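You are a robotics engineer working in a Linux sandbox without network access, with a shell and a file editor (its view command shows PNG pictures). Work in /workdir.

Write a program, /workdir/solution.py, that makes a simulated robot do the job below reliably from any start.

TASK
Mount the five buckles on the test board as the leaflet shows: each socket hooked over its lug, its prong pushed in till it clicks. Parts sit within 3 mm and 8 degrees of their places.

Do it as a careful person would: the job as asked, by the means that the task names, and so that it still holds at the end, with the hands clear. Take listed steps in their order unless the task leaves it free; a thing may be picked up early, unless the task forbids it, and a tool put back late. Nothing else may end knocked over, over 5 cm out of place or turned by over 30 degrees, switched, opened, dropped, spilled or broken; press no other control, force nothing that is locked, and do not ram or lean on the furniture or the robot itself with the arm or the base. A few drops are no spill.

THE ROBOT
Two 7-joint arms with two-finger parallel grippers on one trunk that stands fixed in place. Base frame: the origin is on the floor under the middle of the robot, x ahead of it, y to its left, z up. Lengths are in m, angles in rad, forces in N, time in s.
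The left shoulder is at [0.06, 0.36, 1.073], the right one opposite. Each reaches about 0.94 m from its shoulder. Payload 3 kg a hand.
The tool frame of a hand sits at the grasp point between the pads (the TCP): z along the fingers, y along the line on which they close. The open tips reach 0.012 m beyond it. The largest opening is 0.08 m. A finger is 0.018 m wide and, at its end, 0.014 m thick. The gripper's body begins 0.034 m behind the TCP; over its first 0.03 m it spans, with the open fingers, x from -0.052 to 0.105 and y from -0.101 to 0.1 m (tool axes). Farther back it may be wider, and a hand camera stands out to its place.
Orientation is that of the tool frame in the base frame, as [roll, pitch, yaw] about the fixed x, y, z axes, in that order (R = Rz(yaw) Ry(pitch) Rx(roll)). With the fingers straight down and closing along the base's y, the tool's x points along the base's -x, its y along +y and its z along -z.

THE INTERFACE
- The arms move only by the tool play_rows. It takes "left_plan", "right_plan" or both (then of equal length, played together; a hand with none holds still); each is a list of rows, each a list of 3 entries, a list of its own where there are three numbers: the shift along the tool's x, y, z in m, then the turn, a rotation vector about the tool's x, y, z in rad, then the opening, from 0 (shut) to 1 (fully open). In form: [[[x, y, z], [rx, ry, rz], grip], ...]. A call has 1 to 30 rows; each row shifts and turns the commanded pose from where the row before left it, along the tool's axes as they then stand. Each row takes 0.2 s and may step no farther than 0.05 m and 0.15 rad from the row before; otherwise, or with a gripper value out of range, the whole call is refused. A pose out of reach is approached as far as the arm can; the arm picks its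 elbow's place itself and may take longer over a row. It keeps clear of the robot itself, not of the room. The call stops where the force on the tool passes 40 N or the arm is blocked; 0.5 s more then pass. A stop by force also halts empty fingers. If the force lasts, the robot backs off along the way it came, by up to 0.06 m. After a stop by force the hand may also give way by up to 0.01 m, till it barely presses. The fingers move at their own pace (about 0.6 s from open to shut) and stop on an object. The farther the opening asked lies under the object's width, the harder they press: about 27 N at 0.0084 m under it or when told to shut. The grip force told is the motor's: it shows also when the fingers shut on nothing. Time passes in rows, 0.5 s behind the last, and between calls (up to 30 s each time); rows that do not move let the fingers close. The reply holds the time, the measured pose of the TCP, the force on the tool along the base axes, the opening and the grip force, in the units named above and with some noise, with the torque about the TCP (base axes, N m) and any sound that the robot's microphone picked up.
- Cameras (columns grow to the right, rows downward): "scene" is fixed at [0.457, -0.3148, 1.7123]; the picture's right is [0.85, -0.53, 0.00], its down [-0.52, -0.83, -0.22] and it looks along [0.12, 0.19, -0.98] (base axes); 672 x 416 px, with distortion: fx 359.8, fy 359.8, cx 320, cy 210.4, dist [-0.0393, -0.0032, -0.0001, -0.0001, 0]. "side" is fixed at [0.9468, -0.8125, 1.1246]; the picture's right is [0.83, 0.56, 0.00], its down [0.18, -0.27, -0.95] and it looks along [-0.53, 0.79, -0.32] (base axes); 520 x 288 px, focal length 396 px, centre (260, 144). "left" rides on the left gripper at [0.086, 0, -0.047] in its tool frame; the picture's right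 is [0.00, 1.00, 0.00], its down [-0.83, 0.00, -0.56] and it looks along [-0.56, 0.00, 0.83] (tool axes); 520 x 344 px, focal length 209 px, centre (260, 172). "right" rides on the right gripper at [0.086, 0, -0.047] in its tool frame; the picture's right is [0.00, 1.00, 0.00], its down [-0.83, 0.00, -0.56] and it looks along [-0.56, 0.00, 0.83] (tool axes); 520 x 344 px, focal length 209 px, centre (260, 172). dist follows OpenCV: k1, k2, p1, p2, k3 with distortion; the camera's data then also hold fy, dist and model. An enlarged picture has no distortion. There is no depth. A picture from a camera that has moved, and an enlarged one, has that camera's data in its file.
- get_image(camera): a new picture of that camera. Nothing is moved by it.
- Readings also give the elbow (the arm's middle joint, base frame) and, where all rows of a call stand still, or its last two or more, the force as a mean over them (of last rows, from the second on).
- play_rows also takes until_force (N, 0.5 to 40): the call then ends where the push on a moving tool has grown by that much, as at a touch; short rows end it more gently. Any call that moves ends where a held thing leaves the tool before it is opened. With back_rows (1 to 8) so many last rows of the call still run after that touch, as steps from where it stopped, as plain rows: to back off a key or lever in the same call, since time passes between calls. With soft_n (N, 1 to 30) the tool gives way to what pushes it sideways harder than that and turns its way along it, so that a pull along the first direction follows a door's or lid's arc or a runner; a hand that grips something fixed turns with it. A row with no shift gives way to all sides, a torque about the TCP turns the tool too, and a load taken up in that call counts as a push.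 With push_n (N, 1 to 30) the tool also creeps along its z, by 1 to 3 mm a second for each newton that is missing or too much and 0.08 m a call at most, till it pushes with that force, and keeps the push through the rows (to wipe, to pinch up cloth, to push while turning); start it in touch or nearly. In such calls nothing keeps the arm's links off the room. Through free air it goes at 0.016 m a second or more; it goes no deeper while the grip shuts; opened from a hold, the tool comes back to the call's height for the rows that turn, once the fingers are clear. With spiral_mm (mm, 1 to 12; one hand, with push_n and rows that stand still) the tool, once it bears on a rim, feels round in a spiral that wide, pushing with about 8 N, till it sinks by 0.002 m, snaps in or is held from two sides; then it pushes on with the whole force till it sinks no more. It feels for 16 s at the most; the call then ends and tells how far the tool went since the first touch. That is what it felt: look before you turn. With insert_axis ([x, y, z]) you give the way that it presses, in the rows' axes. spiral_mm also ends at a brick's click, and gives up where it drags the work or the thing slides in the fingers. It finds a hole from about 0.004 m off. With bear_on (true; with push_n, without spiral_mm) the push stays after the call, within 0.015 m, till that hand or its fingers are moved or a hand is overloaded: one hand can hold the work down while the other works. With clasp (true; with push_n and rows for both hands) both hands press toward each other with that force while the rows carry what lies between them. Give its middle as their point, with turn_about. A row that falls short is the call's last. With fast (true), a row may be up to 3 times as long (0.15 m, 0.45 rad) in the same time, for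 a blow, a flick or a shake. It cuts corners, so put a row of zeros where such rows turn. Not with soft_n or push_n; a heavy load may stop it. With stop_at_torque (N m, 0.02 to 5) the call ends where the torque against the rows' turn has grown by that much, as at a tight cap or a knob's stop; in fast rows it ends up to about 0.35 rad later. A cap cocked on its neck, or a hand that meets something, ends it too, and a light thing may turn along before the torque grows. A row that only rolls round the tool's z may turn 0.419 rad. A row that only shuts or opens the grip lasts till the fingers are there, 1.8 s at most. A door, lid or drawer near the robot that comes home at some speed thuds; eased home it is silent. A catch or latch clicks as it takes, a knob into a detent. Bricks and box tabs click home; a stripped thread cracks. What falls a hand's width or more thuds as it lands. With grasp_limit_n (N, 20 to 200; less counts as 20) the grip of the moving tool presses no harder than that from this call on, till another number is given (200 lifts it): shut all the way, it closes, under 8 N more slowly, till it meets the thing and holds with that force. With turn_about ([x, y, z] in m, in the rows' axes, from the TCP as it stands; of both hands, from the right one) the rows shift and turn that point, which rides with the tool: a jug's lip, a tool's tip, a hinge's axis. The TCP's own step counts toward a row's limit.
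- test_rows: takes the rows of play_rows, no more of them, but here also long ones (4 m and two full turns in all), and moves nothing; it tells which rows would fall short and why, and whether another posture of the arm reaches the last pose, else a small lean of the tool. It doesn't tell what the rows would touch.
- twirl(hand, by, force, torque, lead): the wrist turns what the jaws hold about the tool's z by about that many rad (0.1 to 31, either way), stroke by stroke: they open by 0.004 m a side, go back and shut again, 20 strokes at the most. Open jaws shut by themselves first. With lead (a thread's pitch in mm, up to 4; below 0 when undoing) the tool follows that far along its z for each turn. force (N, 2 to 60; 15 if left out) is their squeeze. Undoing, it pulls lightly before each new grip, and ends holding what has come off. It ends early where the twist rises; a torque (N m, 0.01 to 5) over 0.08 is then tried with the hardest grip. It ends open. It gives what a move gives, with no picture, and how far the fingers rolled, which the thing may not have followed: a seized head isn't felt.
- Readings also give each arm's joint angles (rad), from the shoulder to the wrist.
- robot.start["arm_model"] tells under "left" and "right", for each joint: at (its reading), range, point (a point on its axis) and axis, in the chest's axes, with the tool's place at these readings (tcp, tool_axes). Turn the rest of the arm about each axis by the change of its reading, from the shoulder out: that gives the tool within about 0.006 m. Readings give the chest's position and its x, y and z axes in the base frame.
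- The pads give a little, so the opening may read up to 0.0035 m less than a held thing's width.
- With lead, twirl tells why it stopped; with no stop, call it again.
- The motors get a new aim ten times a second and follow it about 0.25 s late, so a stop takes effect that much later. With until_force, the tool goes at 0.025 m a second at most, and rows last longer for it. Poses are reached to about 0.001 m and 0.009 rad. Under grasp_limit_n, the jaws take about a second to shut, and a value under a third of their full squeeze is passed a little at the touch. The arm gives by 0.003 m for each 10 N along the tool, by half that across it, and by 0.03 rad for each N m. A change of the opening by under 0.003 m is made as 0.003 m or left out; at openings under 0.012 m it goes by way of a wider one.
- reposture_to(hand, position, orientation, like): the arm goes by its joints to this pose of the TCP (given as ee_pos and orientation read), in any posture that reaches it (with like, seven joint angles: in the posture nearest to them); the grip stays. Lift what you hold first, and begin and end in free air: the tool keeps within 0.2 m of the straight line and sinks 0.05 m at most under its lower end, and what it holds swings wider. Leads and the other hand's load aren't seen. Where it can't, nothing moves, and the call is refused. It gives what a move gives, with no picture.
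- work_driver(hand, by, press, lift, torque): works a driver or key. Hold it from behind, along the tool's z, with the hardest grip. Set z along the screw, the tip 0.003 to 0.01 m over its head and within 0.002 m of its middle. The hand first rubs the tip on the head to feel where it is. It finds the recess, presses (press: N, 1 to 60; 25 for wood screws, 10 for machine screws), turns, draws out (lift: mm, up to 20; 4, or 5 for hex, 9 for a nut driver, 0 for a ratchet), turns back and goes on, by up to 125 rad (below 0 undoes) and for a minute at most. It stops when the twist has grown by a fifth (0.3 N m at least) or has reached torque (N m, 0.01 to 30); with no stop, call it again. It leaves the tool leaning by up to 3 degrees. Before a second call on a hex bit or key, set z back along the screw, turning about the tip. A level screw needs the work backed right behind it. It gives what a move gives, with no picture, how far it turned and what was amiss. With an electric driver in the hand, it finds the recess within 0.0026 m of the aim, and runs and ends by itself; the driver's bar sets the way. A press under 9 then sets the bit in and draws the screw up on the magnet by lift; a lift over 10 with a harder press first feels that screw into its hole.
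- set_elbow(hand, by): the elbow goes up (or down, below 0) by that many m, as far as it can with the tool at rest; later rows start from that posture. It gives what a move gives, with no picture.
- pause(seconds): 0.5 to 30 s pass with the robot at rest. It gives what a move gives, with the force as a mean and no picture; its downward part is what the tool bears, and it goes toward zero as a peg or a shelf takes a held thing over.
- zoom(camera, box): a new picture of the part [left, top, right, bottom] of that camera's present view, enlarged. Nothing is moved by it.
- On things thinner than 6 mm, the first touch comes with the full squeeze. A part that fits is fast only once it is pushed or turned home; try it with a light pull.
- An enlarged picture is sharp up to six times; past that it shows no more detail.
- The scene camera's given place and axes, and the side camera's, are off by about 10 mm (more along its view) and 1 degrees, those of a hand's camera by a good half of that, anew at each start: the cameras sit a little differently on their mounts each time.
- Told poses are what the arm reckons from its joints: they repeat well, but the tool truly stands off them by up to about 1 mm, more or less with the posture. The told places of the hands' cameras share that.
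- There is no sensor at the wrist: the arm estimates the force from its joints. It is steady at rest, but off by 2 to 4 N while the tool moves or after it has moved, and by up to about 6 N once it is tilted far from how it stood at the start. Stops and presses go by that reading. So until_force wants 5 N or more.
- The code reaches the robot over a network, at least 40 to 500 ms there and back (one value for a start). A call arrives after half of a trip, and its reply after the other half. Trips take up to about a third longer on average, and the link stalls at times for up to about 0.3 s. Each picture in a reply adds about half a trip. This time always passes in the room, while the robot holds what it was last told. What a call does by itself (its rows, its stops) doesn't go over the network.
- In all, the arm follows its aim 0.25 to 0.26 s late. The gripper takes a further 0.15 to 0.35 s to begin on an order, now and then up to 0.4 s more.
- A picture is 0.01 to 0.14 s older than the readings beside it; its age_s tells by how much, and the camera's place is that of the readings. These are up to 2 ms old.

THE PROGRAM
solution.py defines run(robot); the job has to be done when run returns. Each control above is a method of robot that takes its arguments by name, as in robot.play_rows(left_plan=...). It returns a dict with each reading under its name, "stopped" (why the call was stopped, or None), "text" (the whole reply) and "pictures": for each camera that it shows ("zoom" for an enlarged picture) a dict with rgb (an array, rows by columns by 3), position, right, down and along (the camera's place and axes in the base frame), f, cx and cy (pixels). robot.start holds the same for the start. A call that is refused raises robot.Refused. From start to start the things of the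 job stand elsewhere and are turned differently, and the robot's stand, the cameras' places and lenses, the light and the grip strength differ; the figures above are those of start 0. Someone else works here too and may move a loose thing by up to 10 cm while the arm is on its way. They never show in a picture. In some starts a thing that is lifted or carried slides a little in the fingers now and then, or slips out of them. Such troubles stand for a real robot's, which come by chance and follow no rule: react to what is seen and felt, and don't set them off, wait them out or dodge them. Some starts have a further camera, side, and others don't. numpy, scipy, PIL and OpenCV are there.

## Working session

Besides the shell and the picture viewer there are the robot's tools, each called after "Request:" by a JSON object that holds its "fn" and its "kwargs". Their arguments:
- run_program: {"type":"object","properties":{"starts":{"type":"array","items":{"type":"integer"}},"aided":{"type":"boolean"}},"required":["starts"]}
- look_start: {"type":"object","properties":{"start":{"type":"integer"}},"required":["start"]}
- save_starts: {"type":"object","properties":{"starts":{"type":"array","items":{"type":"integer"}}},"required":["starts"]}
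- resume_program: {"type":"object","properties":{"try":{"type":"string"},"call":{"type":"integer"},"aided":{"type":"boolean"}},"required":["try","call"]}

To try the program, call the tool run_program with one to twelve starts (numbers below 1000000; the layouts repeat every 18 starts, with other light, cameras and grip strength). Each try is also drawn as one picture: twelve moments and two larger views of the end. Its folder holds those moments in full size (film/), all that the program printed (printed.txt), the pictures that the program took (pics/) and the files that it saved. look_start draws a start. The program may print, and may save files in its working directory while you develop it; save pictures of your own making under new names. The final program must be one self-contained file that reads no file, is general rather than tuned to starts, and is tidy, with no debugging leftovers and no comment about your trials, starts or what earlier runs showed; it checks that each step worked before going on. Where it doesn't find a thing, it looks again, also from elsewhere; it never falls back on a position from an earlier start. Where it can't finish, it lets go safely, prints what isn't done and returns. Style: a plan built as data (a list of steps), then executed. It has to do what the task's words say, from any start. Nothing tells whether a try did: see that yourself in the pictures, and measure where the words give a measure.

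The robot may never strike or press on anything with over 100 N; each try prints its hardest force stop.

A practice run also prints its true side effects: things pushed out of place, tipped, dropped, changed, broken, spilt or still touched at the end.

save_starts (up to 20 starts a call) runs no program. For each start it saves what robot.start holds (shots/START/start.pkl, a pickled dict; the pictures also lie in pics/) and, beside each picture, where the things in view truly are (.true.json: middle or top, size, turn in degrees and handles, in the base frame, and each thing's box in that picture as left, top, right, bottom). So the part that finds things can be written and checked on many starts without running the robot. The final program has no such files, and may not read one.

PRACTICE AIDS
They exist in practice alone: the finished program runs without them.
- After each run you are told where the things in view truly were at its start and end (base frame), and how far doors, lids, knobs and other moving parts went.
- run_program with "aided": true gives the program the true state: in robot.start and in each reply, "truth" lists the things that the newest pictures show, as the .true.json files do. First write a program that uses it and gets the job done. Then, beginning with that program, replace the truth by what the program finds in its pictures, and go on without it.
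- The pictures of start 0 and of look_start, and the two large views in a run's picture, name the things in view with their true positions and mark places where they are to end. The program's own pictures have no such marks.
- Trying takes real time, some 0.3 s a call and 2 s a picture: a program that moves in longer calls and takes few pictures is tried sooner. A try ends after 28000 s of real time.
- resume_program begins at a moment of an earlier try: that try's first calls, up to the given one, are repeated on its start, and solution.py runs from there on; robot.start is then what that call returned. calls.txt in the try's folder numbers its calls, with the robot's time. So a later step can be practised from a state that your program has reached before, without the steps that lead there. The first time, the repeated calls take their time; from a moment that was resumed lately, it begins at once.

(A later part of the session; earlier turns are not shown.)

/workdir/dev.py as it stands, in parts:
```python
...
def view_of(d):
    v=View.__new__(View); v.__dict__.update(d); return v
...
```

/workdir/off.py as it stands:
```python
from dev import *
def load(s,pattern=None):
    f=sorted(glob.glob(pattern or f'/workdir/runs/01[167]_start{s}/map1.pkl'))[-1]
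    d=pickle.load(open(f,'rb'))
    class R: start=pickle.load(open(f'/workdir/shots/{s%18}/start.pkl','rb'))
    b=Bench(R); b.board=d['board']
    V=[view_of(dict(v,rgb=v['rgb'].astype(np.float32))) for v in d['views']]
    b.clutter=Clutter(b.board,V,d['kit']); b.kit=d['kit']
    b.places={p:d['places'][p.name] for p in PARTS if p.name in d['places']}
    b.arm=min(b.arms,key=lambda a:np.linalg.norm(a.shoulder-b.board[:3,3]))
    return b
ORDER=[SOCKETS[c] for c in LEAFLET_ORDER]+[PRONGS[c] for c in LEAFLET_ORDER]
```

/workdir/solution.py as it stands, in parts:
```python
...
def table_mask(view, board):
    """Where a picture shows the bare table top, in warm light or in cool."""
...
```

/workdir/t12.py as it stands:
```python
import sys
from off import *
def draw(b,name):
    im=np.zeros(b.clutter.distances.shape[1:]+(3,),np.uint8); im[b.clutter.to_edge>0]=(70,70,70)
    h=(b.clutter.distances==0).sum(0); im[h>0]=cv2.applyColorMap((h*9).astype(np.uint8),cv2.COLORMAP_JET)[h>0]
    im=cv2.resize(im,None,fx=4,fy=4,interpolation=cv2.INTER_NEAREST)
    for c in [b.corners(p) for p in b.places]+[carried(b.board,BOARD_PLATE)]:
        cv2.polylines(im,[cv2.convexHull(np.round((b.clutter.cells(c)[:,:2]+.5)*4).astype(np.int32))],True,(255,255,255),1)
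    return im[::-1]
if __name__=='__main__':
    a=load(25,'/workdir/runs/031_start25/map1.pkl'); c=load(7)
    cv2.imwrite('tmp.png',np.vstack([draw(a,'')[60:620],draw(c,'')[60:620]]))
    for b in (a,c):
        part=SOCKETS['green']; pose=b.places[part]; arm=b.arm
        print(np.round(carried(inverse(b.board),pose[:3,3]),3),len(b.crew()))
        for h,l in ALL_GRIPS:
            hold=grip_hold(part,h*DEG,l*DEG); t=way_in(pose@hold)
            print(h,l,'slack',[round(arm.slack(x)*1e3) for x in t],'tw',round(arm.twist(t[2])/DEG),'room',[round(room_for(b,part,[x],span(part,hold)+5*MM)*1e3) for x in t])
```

Request:
{"fn": "run_program", "kwargs": {"starts": [1012,1016]}}

```text
start 1012: the program ran to its end; ended at 215 s after 168 calls; force stops 0; side effects: none; picture: runs/042_start1012/film.png
truly, at the start (base frame, m): buckle socket middle [0.433, 0.064, 0.726], turned -36.0 degrees; buckle socket middle [0.443, -0.034, 0.726], turned -52.0 degrees; buckle socket middle [0.527, 0.208, 0.726], turned -36.0 degrees; buckle socket middle [0.521, -0.07, 0.726], turned -30.0 degrees; buckle socket middle [0.474, 0.143, 0.727], turned -19.0 degrees; buckle prong middle [0.638, -0.246, 0.726], turned -64.0 degrees; buckle prong middle [0.557, -0.134, 0.726], turned -31.0 degrees; buckle prong middle [0.743, -0.237, 0.726], turned -8.0 degrees; buckle prong middle [0.866, -0.093, 0.726], turned -62.0 degrees; buckle prong middle [0.812, -0.165, 0.727], turned -36.0 degrees; door lever middle [0.609, 0.625, 1.021], turned to -0.0 degrees (shut 0.0, open 40.0); test board middle [0.651, -0.007, 0.736], turned -45.0 degrees; leaflet middle [0.814, 0.204, 0.853], turned -44.0 degrees; bearing block middle [0.781, -0.357, 0.743], turned -39.0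 degrees; bearing block middle [0.827, -0.311, 0.743], turned -31.0 degrees; bearing block middle [0.824, -0.4, 0.743], turned -54.0 degrees
truly, at the end (base frame, m): buckle socket middle [0.433, 0.064, 0.726], turned -36.0 degrees; buckle socket middle [0.443, -0.034, 0.726], turned -52.0 degrees; buckle socket middle [0.665, 0.034, 0.742], turned -45.0 degrees; buckle socket middle [0.521, -0.07, 0.726], turned -30.0 degrees; buckle socket middle [0.474, 0.143, 0.727], turned -19.0 degrees; buckle prong middle [0.638, -0.246, 0.726], turned -64.0 degrees; buckle prong middle [0.557, -0.134, 0.726], turned -31.0 degrees; buckle prong middle [0.743, -0.237, 0.726], turned -8.0 degrees; buckle prong middle [0.866, -0.093, 0.726], turned -62.0 degrees; buckle prong middle [0.812, -0.165, 0.727], turned -36.0 degrees; door lever middle [0.609, 0.625, 1.021], turned to -0.0 degrees (shut 0.0, open 40.0)
truly, parts that move: door lever turns from 0 (shut) to 40 (open) degrees: -0 at the start, -0 to -0 on the way, -0 at the end

start 1016: the program ran to its end; ended at 168 s after 123 calls; force stops 0; side effects: none; picture: runs/042_start1016/film.png
truly, at the start (base frame, m): buckle socket middle [0.329, -0.008, 0.726], turned -14.0 degrees; buckle socket middle [0.418, -0.087, 0.726], turned -53.0 degrees; buckle socket middle [0.483, 0.161, 0.726], turned -22.0 degrees; buckle socket middle [0.416, -0.171, 0.726], turned -57.0 degrees; buckle socket middle [0.408, 0.062, 0.727], turned -60.0 degrees; buckle prong middle [0.611, -0.314, 0.726], turned -57.0 degrees; buckle prong middle [0.507, -0.202, 0.726], turned -23.0 degrees; buckle prong middle [0.672, -0.346, 0.726], turned -45.0 degrees; buckle prong middle [0.825, -0.205, 0.726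], turned -30.0 degrees; buckle prong middle [0.757, -0.283, 0.727], turned -63.0 degrees; light switch rocker middle [0.766, 0.271, 1.193], turned to 7.0 degrees (shut -7.0, open 7.0); leaflet middle [0.75, 0.114, 0.853], turned -41.0 degrees; test board middle [0.58, -0.078, 0.736], turned -45.0 degrees; door lever middle [0.538, 0.554, 1.021], turned to -0.0 degrees (shut 0.0, open 40.0); bearing block middle [0.711, -0.428, 0.743], turned -39.0 degrees; bearing block middle [0.757, -0.382, 0.743], turned -31.0 degrees
truly, at the end (base frame, m): buckle socket middle [0.329, -0.008, 0.726], turned -14.0 degrees; buckle socket middle [0.418, -0.087, 0.726], turned -53.0 degrees; buckle socket middle [0.594, -0.036, 0.742], turned -45.0 degrees; buckle socket middle [0.416, -0.171, 0.726], turned -57.0 degrees; buckle socket middle [0.408, 0.062, 0.727], turned -60.0 degrees; buckle prong middle [0.611, -0.314, 0.726], turned -57.0 degrees; buckle prong middle [0.507, -0.202, 0.726], turned -23.0 degrees; buckle prong middle [0.672, -0.346, 0.726], turned -45.0 degrees; buckle prong middle [0.825, -0.205, 0.726], turned -30.0 degrees; buckle prong middle [0.757, -0.283, 0.727], turned -63.0 degrees; door lever middle [0.538, 0.554, 1.021], turned to -0.0 degrees (shut 0.0, open 40.0); light switch rocker middle [0.766, 0.271, 1.193], turned to 7.0 degrees (shut -7.0, open 7.0); door middle [0.334, 0.758, 0.999], turned to 0.0 degrees (shut 0.0, open 100.0)
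truly, parts that move: light switch rocker turns from -7 (shut) to 7 (open) degrees: 7 at the start, 7 to 7 on the way, 7 at the end; door lever turns from 0 (shut) to 40 (open) degrees: -0 at the start, -0 to -0 on the way, -0 at the end; door turns from 0 (shut) to 100 (open) degrees: 0 at the start, 0 to 0 on the way, 0 at the end
```

```bash
cd /workdir && cp final_v5.py solution.py; for s in 1012 1016; do grep -E 'PRINT|anyhow green socket.* 0\.[6-9]|GRIP|SLIDE|STEP' runs/042_start$s/log.txt | cut -c1-130 | head -14; done; cat > t24.py <<'E'
from off import *
from t12 import draw
rows=[]
for s,fs in ((1012,['042_start1012/map1','042_start1012/map2','038_start40/map1']),(1016,['042_start1016/map1','042_start1016/map2','038_start44/map1'])):
    ims=[]
    for f in fs:
        b=load(s,f'runs/{f}.pkl'); im=draw(b,'')[130:450,120:560]; V=pickle.load(open(f'runs/{f}.pkl','rb'))['views']
        m=cv2.resize(np.hstack([V[2]['rgb'][::-1,::-1,::-1]]),(440,291)); t=cv2.resize(table_mask(view_of(dict(V[2],rgb=V[2]['rgb'].astype(np.float32))),b.board)[::-1,::-1],(440,291))
        m[t==0]=m[t==0]*[.6,.6,1]; ims.append(np.vstack([im,m]))
    rows.append(np.hstack(ims))
cv2.imwrite('m.png',np.vstack(rows))
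E
python3 t24.py
```

```text
   0.0 #0 STEP ('green socket', 'lay it where the jaws have room', 0)
  35.0 #28   anyhow green socket [-236.6, 46.0, -16.0, 0.0, -0.0, 7.6] 0.70 ov 9
  45.9 #35   anyhow green socket [-236.7, 46.1, -16.0, -0.0, -0.0, 8.5] 0.88 ov 15
  60.4 #48 STEP ('green socket', 'lay it where the jaws have room', 1)
  60.4 #48   GRIP green socket None 0.0s
  60.4 #48   SLIDE green socket None 0.5s
  60.4 #48 PRINT green socket, lay it where the jaws have room: the green socket cannot be got at
  63.3 #50 STEP ('green socket', 'lay it where the jaws have room', 2)
  67.1 #59   anyhow green socket [-236.9, 46.3, -16.0, 0.0, -0.0, 7.8] 0.69 ov 25
  77.3 #66   anyhow green socket [-236.7, 46.0, -16.0, -0.0, -0.0, 8.5] 0.85 ov 31
  91.8 #79 STEP ('green socket', 'lay it where the jaws have room', 3)
  91.8 #79   GRIP green socket None 0.0s
  91.8 #79   SLIDE green socket None 0.5s
  91.8 #79 PRINT green socket, lay it where the jaws have room: the green socket cannot be got at
   0.0 #0 STEP ('green socket', 'lay it where the jaws have room', 0)
  45.8 #35   anyhow green socket [-229.2, 82.3, -16.0, -0.0, -0.0, 22.8] 0.91 ov 15
  61.0 #47 STEP ('green socket', 'lay it where the jaws have room', 1)
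  61.0 #47   GRIP green socket None 0.0s
  61.0 #47   SLIDE green socket None 1.6s
  61.0 #47 PRINT green socket, lay it where the jaws have room: the green socket cannot be got at
  65.1 #49 STEP ('green socket', 'lay it where the jaws have room', 2)
  79.5 #65   anyhow green socket [-229.1, 82.2, -16.0, -0.0, -0.0, 22.8] 0.87 ov 30
  94.7 #77 STEP ('green socket', 'lay it where the jaws have room', 3)
  94.7 #77   GRIP green socket None 0.0s
  94.7 #77   SLIDE green socket ('right', 'hold', [0.0, 23.9, 27.0, 18.0, 0.0, 0.0], 'jaws 0', 'slack 168', [22.1, -9.3, -0.0, -0.
 113.8 #87   GRIP green socket ('right', 'hold', [0.0, 25.9, 17.6, 18.0, 0.0, 0.0], 'jaws 42', 'slack 163', False) 0.0s
 137.5 #104 STEP ('green socket', 'hook it over its lug', 0)
 137.5 #104   GRIP green socket ('right', 'hold', [0.0, 28.7, 15.5, 0.0, 0.0, 0.0], 'jaws 42', 'slack 229', False) 0.0s
```

View /workdir/m.png

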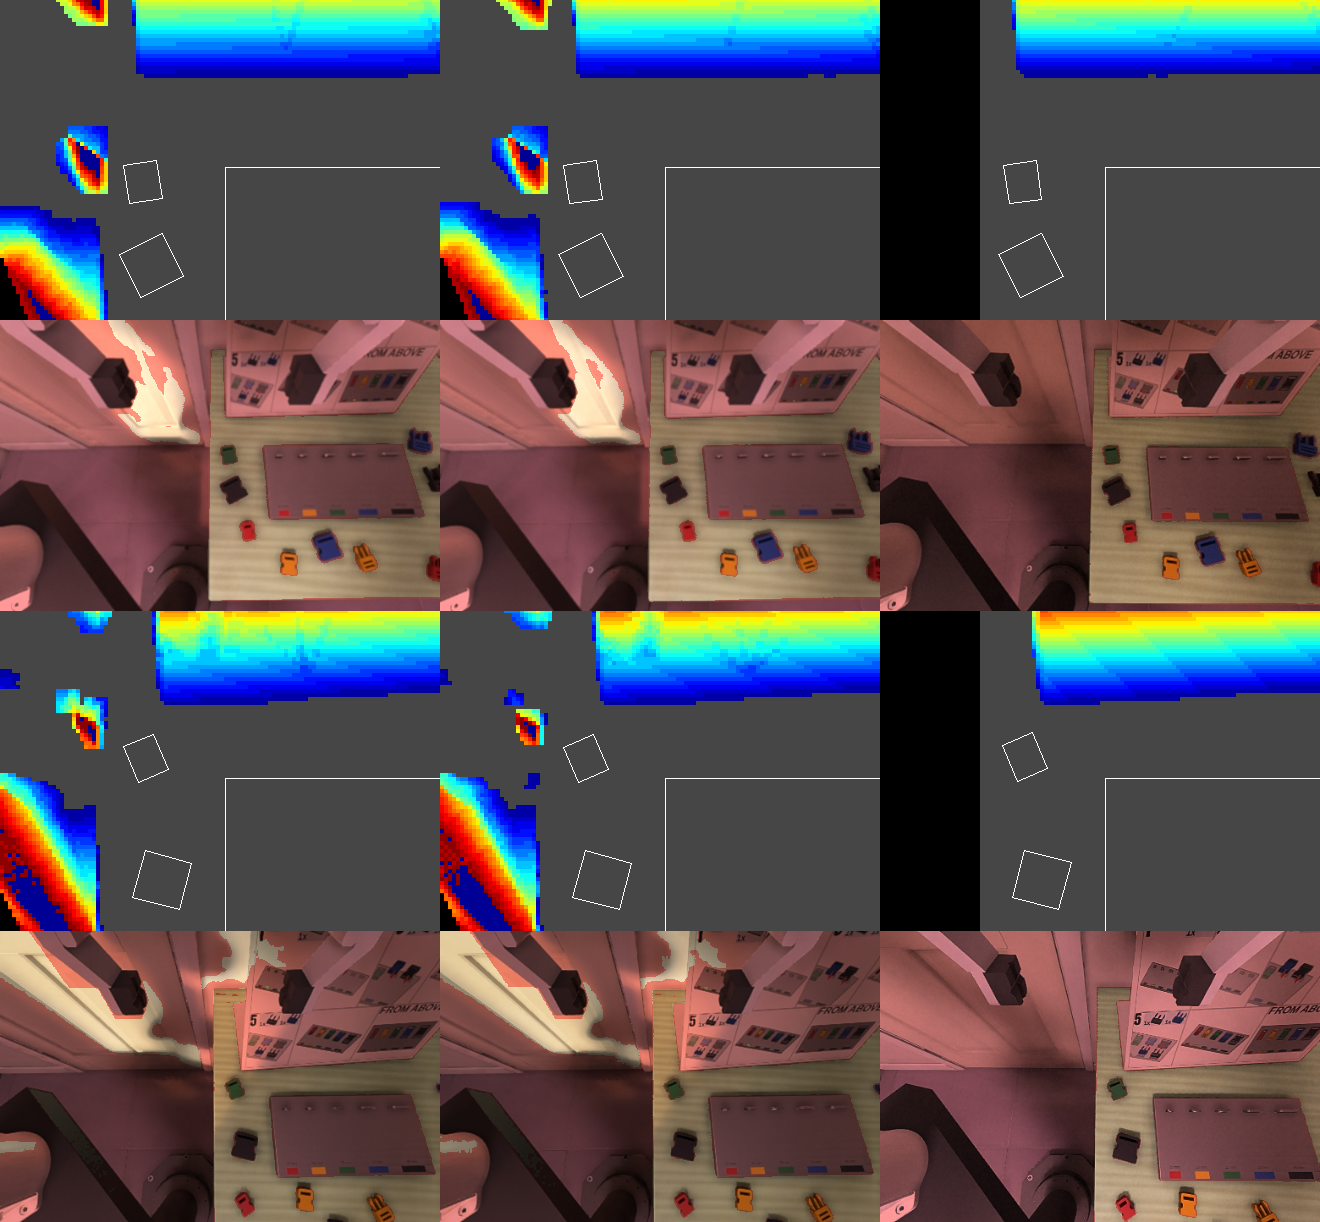

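```bash
cd /workdir && ls && wc -l src/*.py solution.py && cat src/e_map.py
```

```text
build.py
cases.pkl
cases1.pkl
dev.py
e1.py
e2.py
e3.py
ev.py
final_v5.py
lay.py
lay2.py
lay3.py
lib0.py
m.png
m1.py
m2.py
m3.py
m4.py
m5.py
m6.py
mont.py
off.py
pics
runs
shots
solution.py
src
src_v1
src_v2
src_v3
src_v4
src_v5
start0
summ.py
t1.py
t10.py
t11.py
t12.py
t13.py
t14.py
t15.py
t16.py
t17.py
t18.py
t19.py
t2.py
t20.py
t21.py
t22.py
t23.py
t24.py
t3.py
t4.py
t5.py
t6.py
t7.py
t7b.py
t8.py
t9.py
tmp
tmp.png
x
   110 src/a_geom.py
   163 src/b_shapes.py
   301 src/c_vision.py
   192 src/d_arm.py
   153 src/e_map.py
   274 src/f_bench.py
   155 src/g_plan.py
   344 src/h_steps.py
  1700 solution.py
  3392 total
# ---------------------------------------------------------------------------
# What else stands on the table
# ---------------------------------------------------------------------------

def table_colour(view, board):
    """A picture's redness, blueness and brightness, and those of the table top round the board."""
    layers = chroma(cv2.GaussianBlur(view.rgb, (0, 0), 0.6))
    spots = box_points((-0.26, 0.26), (-0.19, 0.1), (TABLE_Z, TABLE_Z), 5 * MM)
    spots = spots[(abs(spots[:, :2]) > np.add(BOARD_HALF, 15) * MM).any(1)]
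    pixels = view.project(carried(board, spots))
    pixels = pixels[view.shows(pixels)]
    if len(pixels) < 200:
        return layers, np.full(3, np.nan)
    return layers, np.median(sample(np.dstack(layers), pixels[None])[0], axis=0)


def table_mask(view, board):
    """Where a picture shows the bare table top, in warm light or in cool."""
    (red, blue, light), top = table_colour(view, board)
    warmth = 0.57 * (red - top[0]) - 0.82 * (blue - top[1])
    tint = 0.82 * (red - top[0]) + 0.57 * (blue - top[1])
    like = (warmth > -0.115) & (warmth < 0.26) & (abs(tint) < 0.07) & (light > top[2] - 1.3) & (view.hidden == 0)
    total, count = (cv2.blur(np.float32(layer), (41, 41)) for layer in (warmth * like, like))
    like &= (warmth + 0.07) * count > total
    return cv2.morphologyEx(like.astype(np.uint8), cv2.MORPH_OPEN, np.ones((3, 3)))


def colour_spots(view, board, colour):
    """The places, on the table or on the board, of patches that may be a part of this colour."""
    if colour == "black":
        (red, blue, light), top = table_colour(view, board)
        mask = (light < top[2] - 0.6) & (abs(red) < 0.25) & (abs(blue - 0.1) < 0.28)
    else:
        mask = colour_score(cv2.GaussianBlur(view.rgb, (0, 0), 0.6), colour) > 0
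    mark = np.column_stack([oblong(STRAP[colour] + 13, MARK_Y[0] - 3, MARK_Y[1] + 3, LUG_X[colour]), np.zeros(4)])
    mask = mask & (view.hidden == 0) & (view.outline(carried(board, mark * MM)) == 0)
    mask = cv2.morphologyEx(mask.astype(np.uint8), cv2.MORPH_CLOSE, np.ones((3, 3)))
    open_ground = table_mask(view, board) | view.outline(carried(board, BOARD_PLATE))
    count, labels, stats, centres = cv2.connectedComponentsWithStats(mask)
    spots, eye = [], view.camera[:3, 3]
    for label in range(1, count):
        spot = view.on_plane(centres[label], board[2, 3] + SPOT_HEIGHT)[0]
        if (abs(carried(inverse(board), spot)[:2]) < np.multiply(BOARD_HALF, MM)).all():
            spot[2] = board[2, 3]
        else:
            spot = view.on_plane(centres[label], board[2, 3] + TABLE_Z + SPOT_HEIGHT)[0] - [0, 0, SPOT_HEIGHT]
        drop = eye[2] - spot[2]
        area = stats[label, cv2.CC_STAT_AREA] * (((spot - eye) @ view.camera[:3, 2]) ** 3 / drop / view.focal ** 2)
        if not 0.25 < area / np.prod(SOCKETS[colour].size[:2]) < 3:
            continue
        near, far = (cv2.dilate((labels == label).astype(np.uint8), np.ones((size, size))) for size in (7, 15))
        if open_ground[far > near].mean() > 0.3 and np.linalg.norm((spot - eye)[:2]) < drop:
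            spots.append(spot)
    return spots


def likeness(views, spots):
    """How well pictures agree, from -1 to 1, on the pattern that they show at a grid of spots."""
    patterns = []
    for view in views:
        pixels = view.project(spots)
        shown, grey = np.float32(view.shows(pixels)), np.log(sample(view.rgb, pixels).mean(-1) + 8)
        fine, coarse = (cv2.GaussianBlur(grey * shown, (0, 0), blur) / (cv2.GaussianBlur(shown, (0, 0), blur) + 1e-6)
                        for blur in (1, 4))
        patterns.append(((fine - coarse) * shown, shown))
    pairs = list(itertools.permutations(patterns, 2))
    together = sum((a * b).sum() for (a, _), (b, _) in pairs)
    return together / (sum((a ** 2 * shown).sum() for (a, _), (_, shown) in pairs) + 1e-6)


class Clutter:
    """A map of the room taken up by things other than the kit, in level layers.

    A cell counts as free once a camera has seen the table top through it, and so does
    a cell that has nothing under it to stand on or that lies over the leaflet's face.
    """

    CELL, LAYER, LAYERS = 4 * MM, 10 * MM, 29
    CORNER, SIZE = (-0.5, -0.42), (270, 200)

    def __init__(self, board, views, known):
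        """`known` holds the corners of the things that are to be left out."""
        self.origin = board @ shifted(*self.CORNER, TABLE_Z)
        masks = [table_mask(view, board) for view in views]
        seen = [sum(self.laid_out(mask, view, layer) for mask, view in zip(masks, views))
                for layer in range(self.LAYERS)]
        in_sight = sum(self.laid_out(1 - view.hidden, view, 0) for view in views)
        kit = np.zeros_like(in_sight)
        for corners in known:
            cv2.fillConvexPoly(kit, cv2.convexHull(np.round(self.cells(corners)[:, :2]).astype(np.int32)), 1)
        kit = cv2.dilate(kit, np.ones((5, 5)))
        top = self.table_top((2 * seen[0] >= in_sight) & (seen[0] > 1), kit, board)
        self.to_edge = self.distances_from(1 - top)
        taken = cv2.morphologyEx(top & (seen[0] == 0) & (1 - kit), cv2.MORPH_OPEN, np.ones((2, 2)))
        over_feet = cv2.dilate(taken, np.ones((5, 5)))
        layers, ceiling = [taken], self.leaflet_heights(taken, views, board)
        for layer, counts in enumerate(seen[1:], 1):
            grown = cv2.dilate(layers[-1], np.ones((3, 3)))
            layers.append(grown & over_feet & (counts == 0) & (ceiling > layer * self.LAYER))
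        self.distances = np.array([self.distances_from(layer) for layer in layers])

    def cells(self, points):
        return carried(inverse(self.origin), points) / [self.CELL, self.CELL, self.LAYER]

    def laid_out(self, mask, view, layer):
        """A picture's mask as the camera sees it through one layer."""
        lens = np.array([[view.focal, 0, view.centre[0]], [0, view.focal, view.centre[1]], [0, 0, 1]])
        plane = (inverse(view.camera) @ raised(self.origin, layer * self.LAYER))[:3, [0, 1, 3]]
        plane = lens @ plane * [self.CELL, self.CELL, 1]
        depth = plane[2, 0] * np.arange(self.SIZE[0]) + plane[2, 1] * np.arange(self.SIZE[1])[:, None] + plane[2, 2]
        return cv2.warpPerspective(mask, plane, self.SIZE, flags=cv2.WARP_INVERSE_MAP | cv2.INTER_NEAREST) & (depth > 0)

    def table_top(self, bare, kit, board):
        """The table's outline, taken to go on behind the board, where things hide it."""
        _, labels = cv2.connectedComponents(cv2.morphologyEx(bare | kit, cv2.MORPH_OPEN, np.ones((5, 5))))
        column, row, _ = np.round(self.cells(board[:3, 3])).astype(int)
        rows, columns = np.nonzero((labels == labels[row, column]) & bare)
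        spots = np.int32([np.r_[columns, columns], np.r_[rows, np.full_like(rows, self.SIZE[1])]]).T
        return cv2.erode(cv2.fillConvexPoly(np.zeros_like(kit), cv2.convexHull(spots), 1), np.ones((3, 3)))

    def leaflet_heights(self, taken, views, board):
        """How high the leaflet, which leans back behind the board, stands in each cell; endless beside it."""
        column, row, _ = np.round(self.cells(carried(board, (0, BOARD_HALF[1] * MM, 0)))).astype(int)
        columns = np.arange(self.SIZE[0])
        fronts = row + taken[row:].argmax(0)
        slope, offset = siegelslopes(fronts[column - 40:column + 40], columns[column - 40:column + 40])
        _, runs = cv2.connectedComponents(np.uint8([abs(fronts - slope * columns - offset) < 2]))
        edge = columns[runs[0] == runs[0, column]]
        spots = np.float32([edge, fronts[edge]]).T * self.CELL
        right, ahead, *middle = cv2.fitLine(spots, cv2.DIST_L2, 0, 0.01, 0.01).ravel()
        foot = level((*middle, 0), np.arctan2(ahead, right))
        half = len(edge) * self.CELL / 2
        face = np.stack(np.meshgrid(spaced(half, 3 * MM), 0, np.arange(10, 160, 3) * MM), -1)[0]
        agreement, lean = max((likeness(views, carried(self.origin @ foot @ rigid(turn=(-lean, 0, 0)), face)), lean)
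                              for lean in np.arange(1, 50) * DEG)
        cells = np.dstack([*np.meshgrid(columns, np.arange(self.SIZE[1])), np.zeros(taken.shape)]) * self.CELL
        along, back, _ = carried(inverse(foot), cells).transpose(2, 0, 1)
        on_face = (abs(along) < half + 4 * self.CELL) & (back > -3 * self.CELL) & (agreement > 0.4)
        return np.where(on_face, back / np.tan(lean), np.inf)

    def distances_from(self, mask):
        return np.minimum(cv2.distanceTransform((mask == 0).astype(np.uint8), cv2.DIST_L2, 5), 100) * self.CELL

    def lookup(self, layers, points):
        cells = np.floor(self.cells(points) + [0.5, 0.5, 0]).astype(int)
        column, row, layer = cells.clip(0, np.array(layers.shape[::-1]) - 1).T
        return layers[layer, row, column][cells[:, 2] < self.LAYERS].min(initial=1.0)

    def clearance(self, points):
        return self.lookup(self.distances, points) - self.CELL / 2

    def inside_edge(self, points):
        return self.lookup(self.to_edge[None], points)
```

```bash
cd /workdir && cat t24.py t14.py t19.py t12.py off.py build.py; ls runs | tail -50
```

```text
from off import *
from t12 import draw
rows=[]
for s,fs in ((1012,['042_start1012/map1','042_start1012/map2','038_start40/map1']),(1016,['042_start1016/map1','042_start1016/map2','038_start44/map1'])):
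    ims=[]
    for f in fs:
        b=load(s,f'runs/{f}.pkl'); im=draw(b,'')[130:450,120:560]; V=pickle.load(open(f'runs/{f}.pkl','rb'))['views']
        m=cv2.resize(np.hstack([V[2]['rgb'][::-1,::-1,::-1]]),(440,291)); t=cv2.resize(table_mask(view_of(dict(V[2],rgb=V[2]['rgb'].astype(np.float32))),b.board)[::-1,::-1],(440,291))
        m[t==0]=m[t==0]*[.6,.6,1]; ims.append(np.vstack([im,m]))
    rows.append(np.hstack(ims))
cv2.imwrite('m.png',np.vstack(rows))
from off import *
import sys
def desc(a): 
    h=a.hold; return a.arm.side[0]+'%d/%d'%(round(heading_of(h)/DEG),round(np.arcsin((level((0,0,0),-heading_of(h))@h)[1,2])/DEG))
def sim(b):
    out=[]
    for part in ORDER:
        o=''
        if part not in b.places: out.append('[missing]'); continue
        if part.kind=='prong' or not is_handy(b,part):
            a=choose_grip(b,part,b.places[part],False)
            if not a:
                a=choose_slide(b,part,b.places[part])
                if not a: out.append('[FAIL %s]'%part.name); continue
                o+='[SLIDE %s %s %.0f]'%(part.name,desc(a),apart(a.goal,b.places[part])[0]*1e3); b.places[part]=a.goal; b.arm=a.arm
                a=choose_grip(b,part,a.goal,False)
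            o+=desc(a)+'>'; b.arm=a.arm; b.places[part]=b.board@part.lane
        a=choose_grip(b,part,b.places[part],True)
        o+=desc(a) if a else 'FAIL'; b.arm=a.arm if a else b.arm
        b.places[part]=b.board@part.seat; out.append(o.replace('r0/0','r').replace('l0/0','l'))
    return ' '.join(out)
if __name__=='__main__':
  for f in sorted(sum((glob.glob(f'runs/{a}*/map1.pkl') for a in sys.argv[1:]),[])):
    s=int(f.split('start')[1].split('/')[0]); print(s,s%18,sim(load(s,f)))
from off import *
import sys,time
rng=np.random.default_rng(int(sys.argv[1]))
def fake(b):
    for a in b.arms:
        a.told=a.home
        a.travel=(lambda a:lambda st:setattr(a,'told',st[-1]))(a)
def one(b,part):
    pose=b.places[part]; tag=''
    for m in range(4):
        b.mishaps[part]=m
        b.arm=b.crew()[0]; l=SURVEY_LOOKS[-1]; b.arm.told=b.arm.viewpoint(carried(b.board,l[0]),yaw_of(b.board),l[2]*DEG)
        b.places[part]=pose
        try:
            if m==2:
                a=next(filter(None,(choose_pinch(b,part,pose,l*DEG) for l in PINCH_LEANS)),None); tag+='P'
                if not a: raise Trouble('nopinch')
                to(b,a); b.go(raised(pose@a.hold,CARRY_HEIGHT)); return tag
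            a=choose_grip(b,part,pose,True) if part.kind=='socket' else None
            goal=b.board@(part.seat if a else part.lane)
            a=a or choose_grip(b,part,pose,False)
            if not a:
                a=choose_slide(b,part,pose); tag+='S'
                if not a: raise Trouble('noslide')
                to(b,a); b.go(way_in(pose@a.hold)[0]); b.places[part]=a.goal; b.arm.told=way_in(a.goal@a.hold)[0]
                a=choose_grip(b,part,a.goal,False)
            to(b,a); p=b.places[part]; b.go(way_in(p@a.hold)[0])
            g=raised(goal@a.hold,CARRY_HEIGHT); t=p@a.hold; b.arm.told=raised(t,g[2,3]-t[2,3]); b.arm.jaws=0.0; del b.places[part]
            b.go(g,carried(inverse(a.hold),part.shape.corners)); return tag
        except Trouble as e: tag+='(%s)'%str(e)[:18]
    return tag+'FAIL'
def to(b,a):
    if a.arm is not b.arm:
        b.arm=a.arm; a.arm.told=a.arm.viewpoint(carried(b.board,(0,-.2,.18)),yaw_of(b.board),15*DEG)
    a.arm.jaws=a.jaws
maps={}
for f in sorted(glob.glob('runs/0[123]*/map1.pkl')): maps[int(f.split('start')[1].split('/')[0])%18]=f
tot=Counter(); cases=[]
for s,f in sorted(maps.items()):
    if len(sys.argv)>3 and str(s) not in sys.argv[3:]: continue
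    b=load(s,f); fake(b); first=dict(b.places); res=Counter(); t0=time.time()
    for i,part in enumerate(ORDER):
        if part not in first: continue
        n=0
        for k in range(60):
            if n>=int(sys.argv[2]): break
            b.places={p:(b.board@p.seat if j<i else first[p]) for j,p in enumerate(ORDER) if p in first}
            b.latched={p.colour for p in ORDER[:i] if p.kind=='prong'}
            r,a=rng.uniform(.03,.1)*(n>0),rng.uniform(0,7)
            pose=shifted(r*np.cos(a),r*np.sin(a))@first[part]@rigid(turn=(0,0,rng.uniform(-25,25)*DEG*(n>0)))
            lo,hi=part.shape.corners.min(0),part.shape.corners.max(0)
            body=carried(pose,box_points((lo[0],hi[0]),(lo[1],hi[1]),(5*MM,5*MM),4*MM))
            if n and (b.clearance(body,[part])<4*MM or b.clutter.inside_edge(body)<10*MM): continue
            n+=1; b.places[part]=pose; tag=one(b,part); res[tag]+=1; tot[tag]+=1
            if 'FAIL' in tag: cases.append((s,f,part.name,{p.name:q for p,q in b.places.items()}|{part.name:pose},set(b.latched)))
            if 'clear' in tag: print('   ',s,part.name,tag,(carried(inverse(b.board),pose[:3,3])*1e3).round(),round((yaw_of(pose)-yaw_of(b.board))/DEG),pose[:2,3].round(3),flush=True)
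    0 and print(s,dict(res),'%.0fs'%(time.time()-t0),flush=True)
print(tot)
pickle.dump(cases,open('cases.pkl','wb'))
import sys
from off import *
def draw(b,name):
    im=np.zeros(b.clutter.distances.shape[1:]+(3,),np.uint8); im[b.clutter.to_edge>0]=(70,70,70)
    h=(b.clutter.distances==0).sum(0); im[h>0]=cv2.applyColorMap((h*9).astype(np.uint8),cv2.COLORMAP_JET)[h>0]
    im=cv2.resize(im,None,fx=4,fy=4,interpolation=cv2.INTER_NEAREST)
    for c in [b.corners(p) for p in b.places]+[carried(b.board,BOARD_PLATE)]:
        cv2.polylines(im,[cv2.convexHull(np.round((b.clutter.cells(c)[:,:2]+.5)*4).astype(np.int32))],True,(255,255,255),1)
    return im[::-1]
if __name__=='__main__':
    a=load(25,'/workdir/runs/031_start25/map1.pkl'); c=load(7)
    cv2.imwrite('tmp.png',np.vstack([draw(a,'')[60:620],draw(c,'')[60:620]]))
    for b in (a,c):
        part=SOCKETS['green']; pose=b.places[part]; arm=b.arm
        print(np.round(carried(inverse(b.board),pose[:3,3]),3),len(b.crew()))
        for h,l in ALL_GRIPS:
            hold=grip_hold(part,h*DEG,l*DEG); t=way_in(pose@hold)
            print(h,l,'slack',[round(arm.slack(x)*1e3) for x in t],'tw',round(arm.twist(t[2])/DEG),'room',[round(room_for(b,part,[x],span(part,hold)+5*MM)*1e3) for x in t])
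from dev import *
def load(s,pattern=None):
    f=sorted(glob.glob(pattern or f'/workdir/runs/01[167]_start{s}/map1.pkl'))[-1]
    d=pickle.load(open(f,'rb'))
    class R: start=pickle.load(open(f'/workdir/shots/{s%18}/start.pkl','rb'))
    b=Bench(R); b.board=d['board']
    V=[view_of(dict(v,rgb=v['rgb'].astype(np.float32))) for v in d['views']]
    b.clutter=Clutter(b.board,V,d['kit']); b.kit=d['kit']
    b.places={p:d['places'][p.name] for p in PARTS if p.name in d['places']}
    b.arm=min(b.arms,key=lambda a:np.linalg.norm(a.shoulder-b.board[:3,3]))
    return b
ORDER=[SOCKETS[c] for c in LEAFLET_ORDER]+[PRONGS[c] for c in LEAFLET_ORDER]
import glob,sys
files=sorted(glob.glob('/workdir/src/[a-y]_*.py'))
extra=sys.argv[1:]
if extra and extra[0].startswith('upto='):
    files=[f for f in files if f.split('/')[-1][0]<=extra[0][5:]]; extra=extra[1:]
txt='\n\n'.join(open(f).read().rstrip('\n')+'\n' for f in files+extra)
open('/workdir/solution.py','w').write(txt)
compile(txt,'s','exec'); print(len(txt.splitlines()),'lines')
032_start0
032_start12
032_start6
033_start11
033_start12
033_start14
033_start6
034_start14
034_start15
034_start16
034_start6
035_start14
035_start15
035_start16
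035_start6
036_start14
036_start16
036_start6
037_start18
037_start21
037_start25
037_start27
037_start35
037_start46
038_start19
038_start23
038_start29
038_start30
038_start31
038_start33
038_start38
038_start40
038_start44
038_start46
039_start10
039_start17
039_start9
040_start3
040_start9
041_start1008
041_start1009
041_start1010
041_start1011
041_start1012
041_start1013
041_start1014
041_start1015
041_start1016
042_start1012
042_start1016
```

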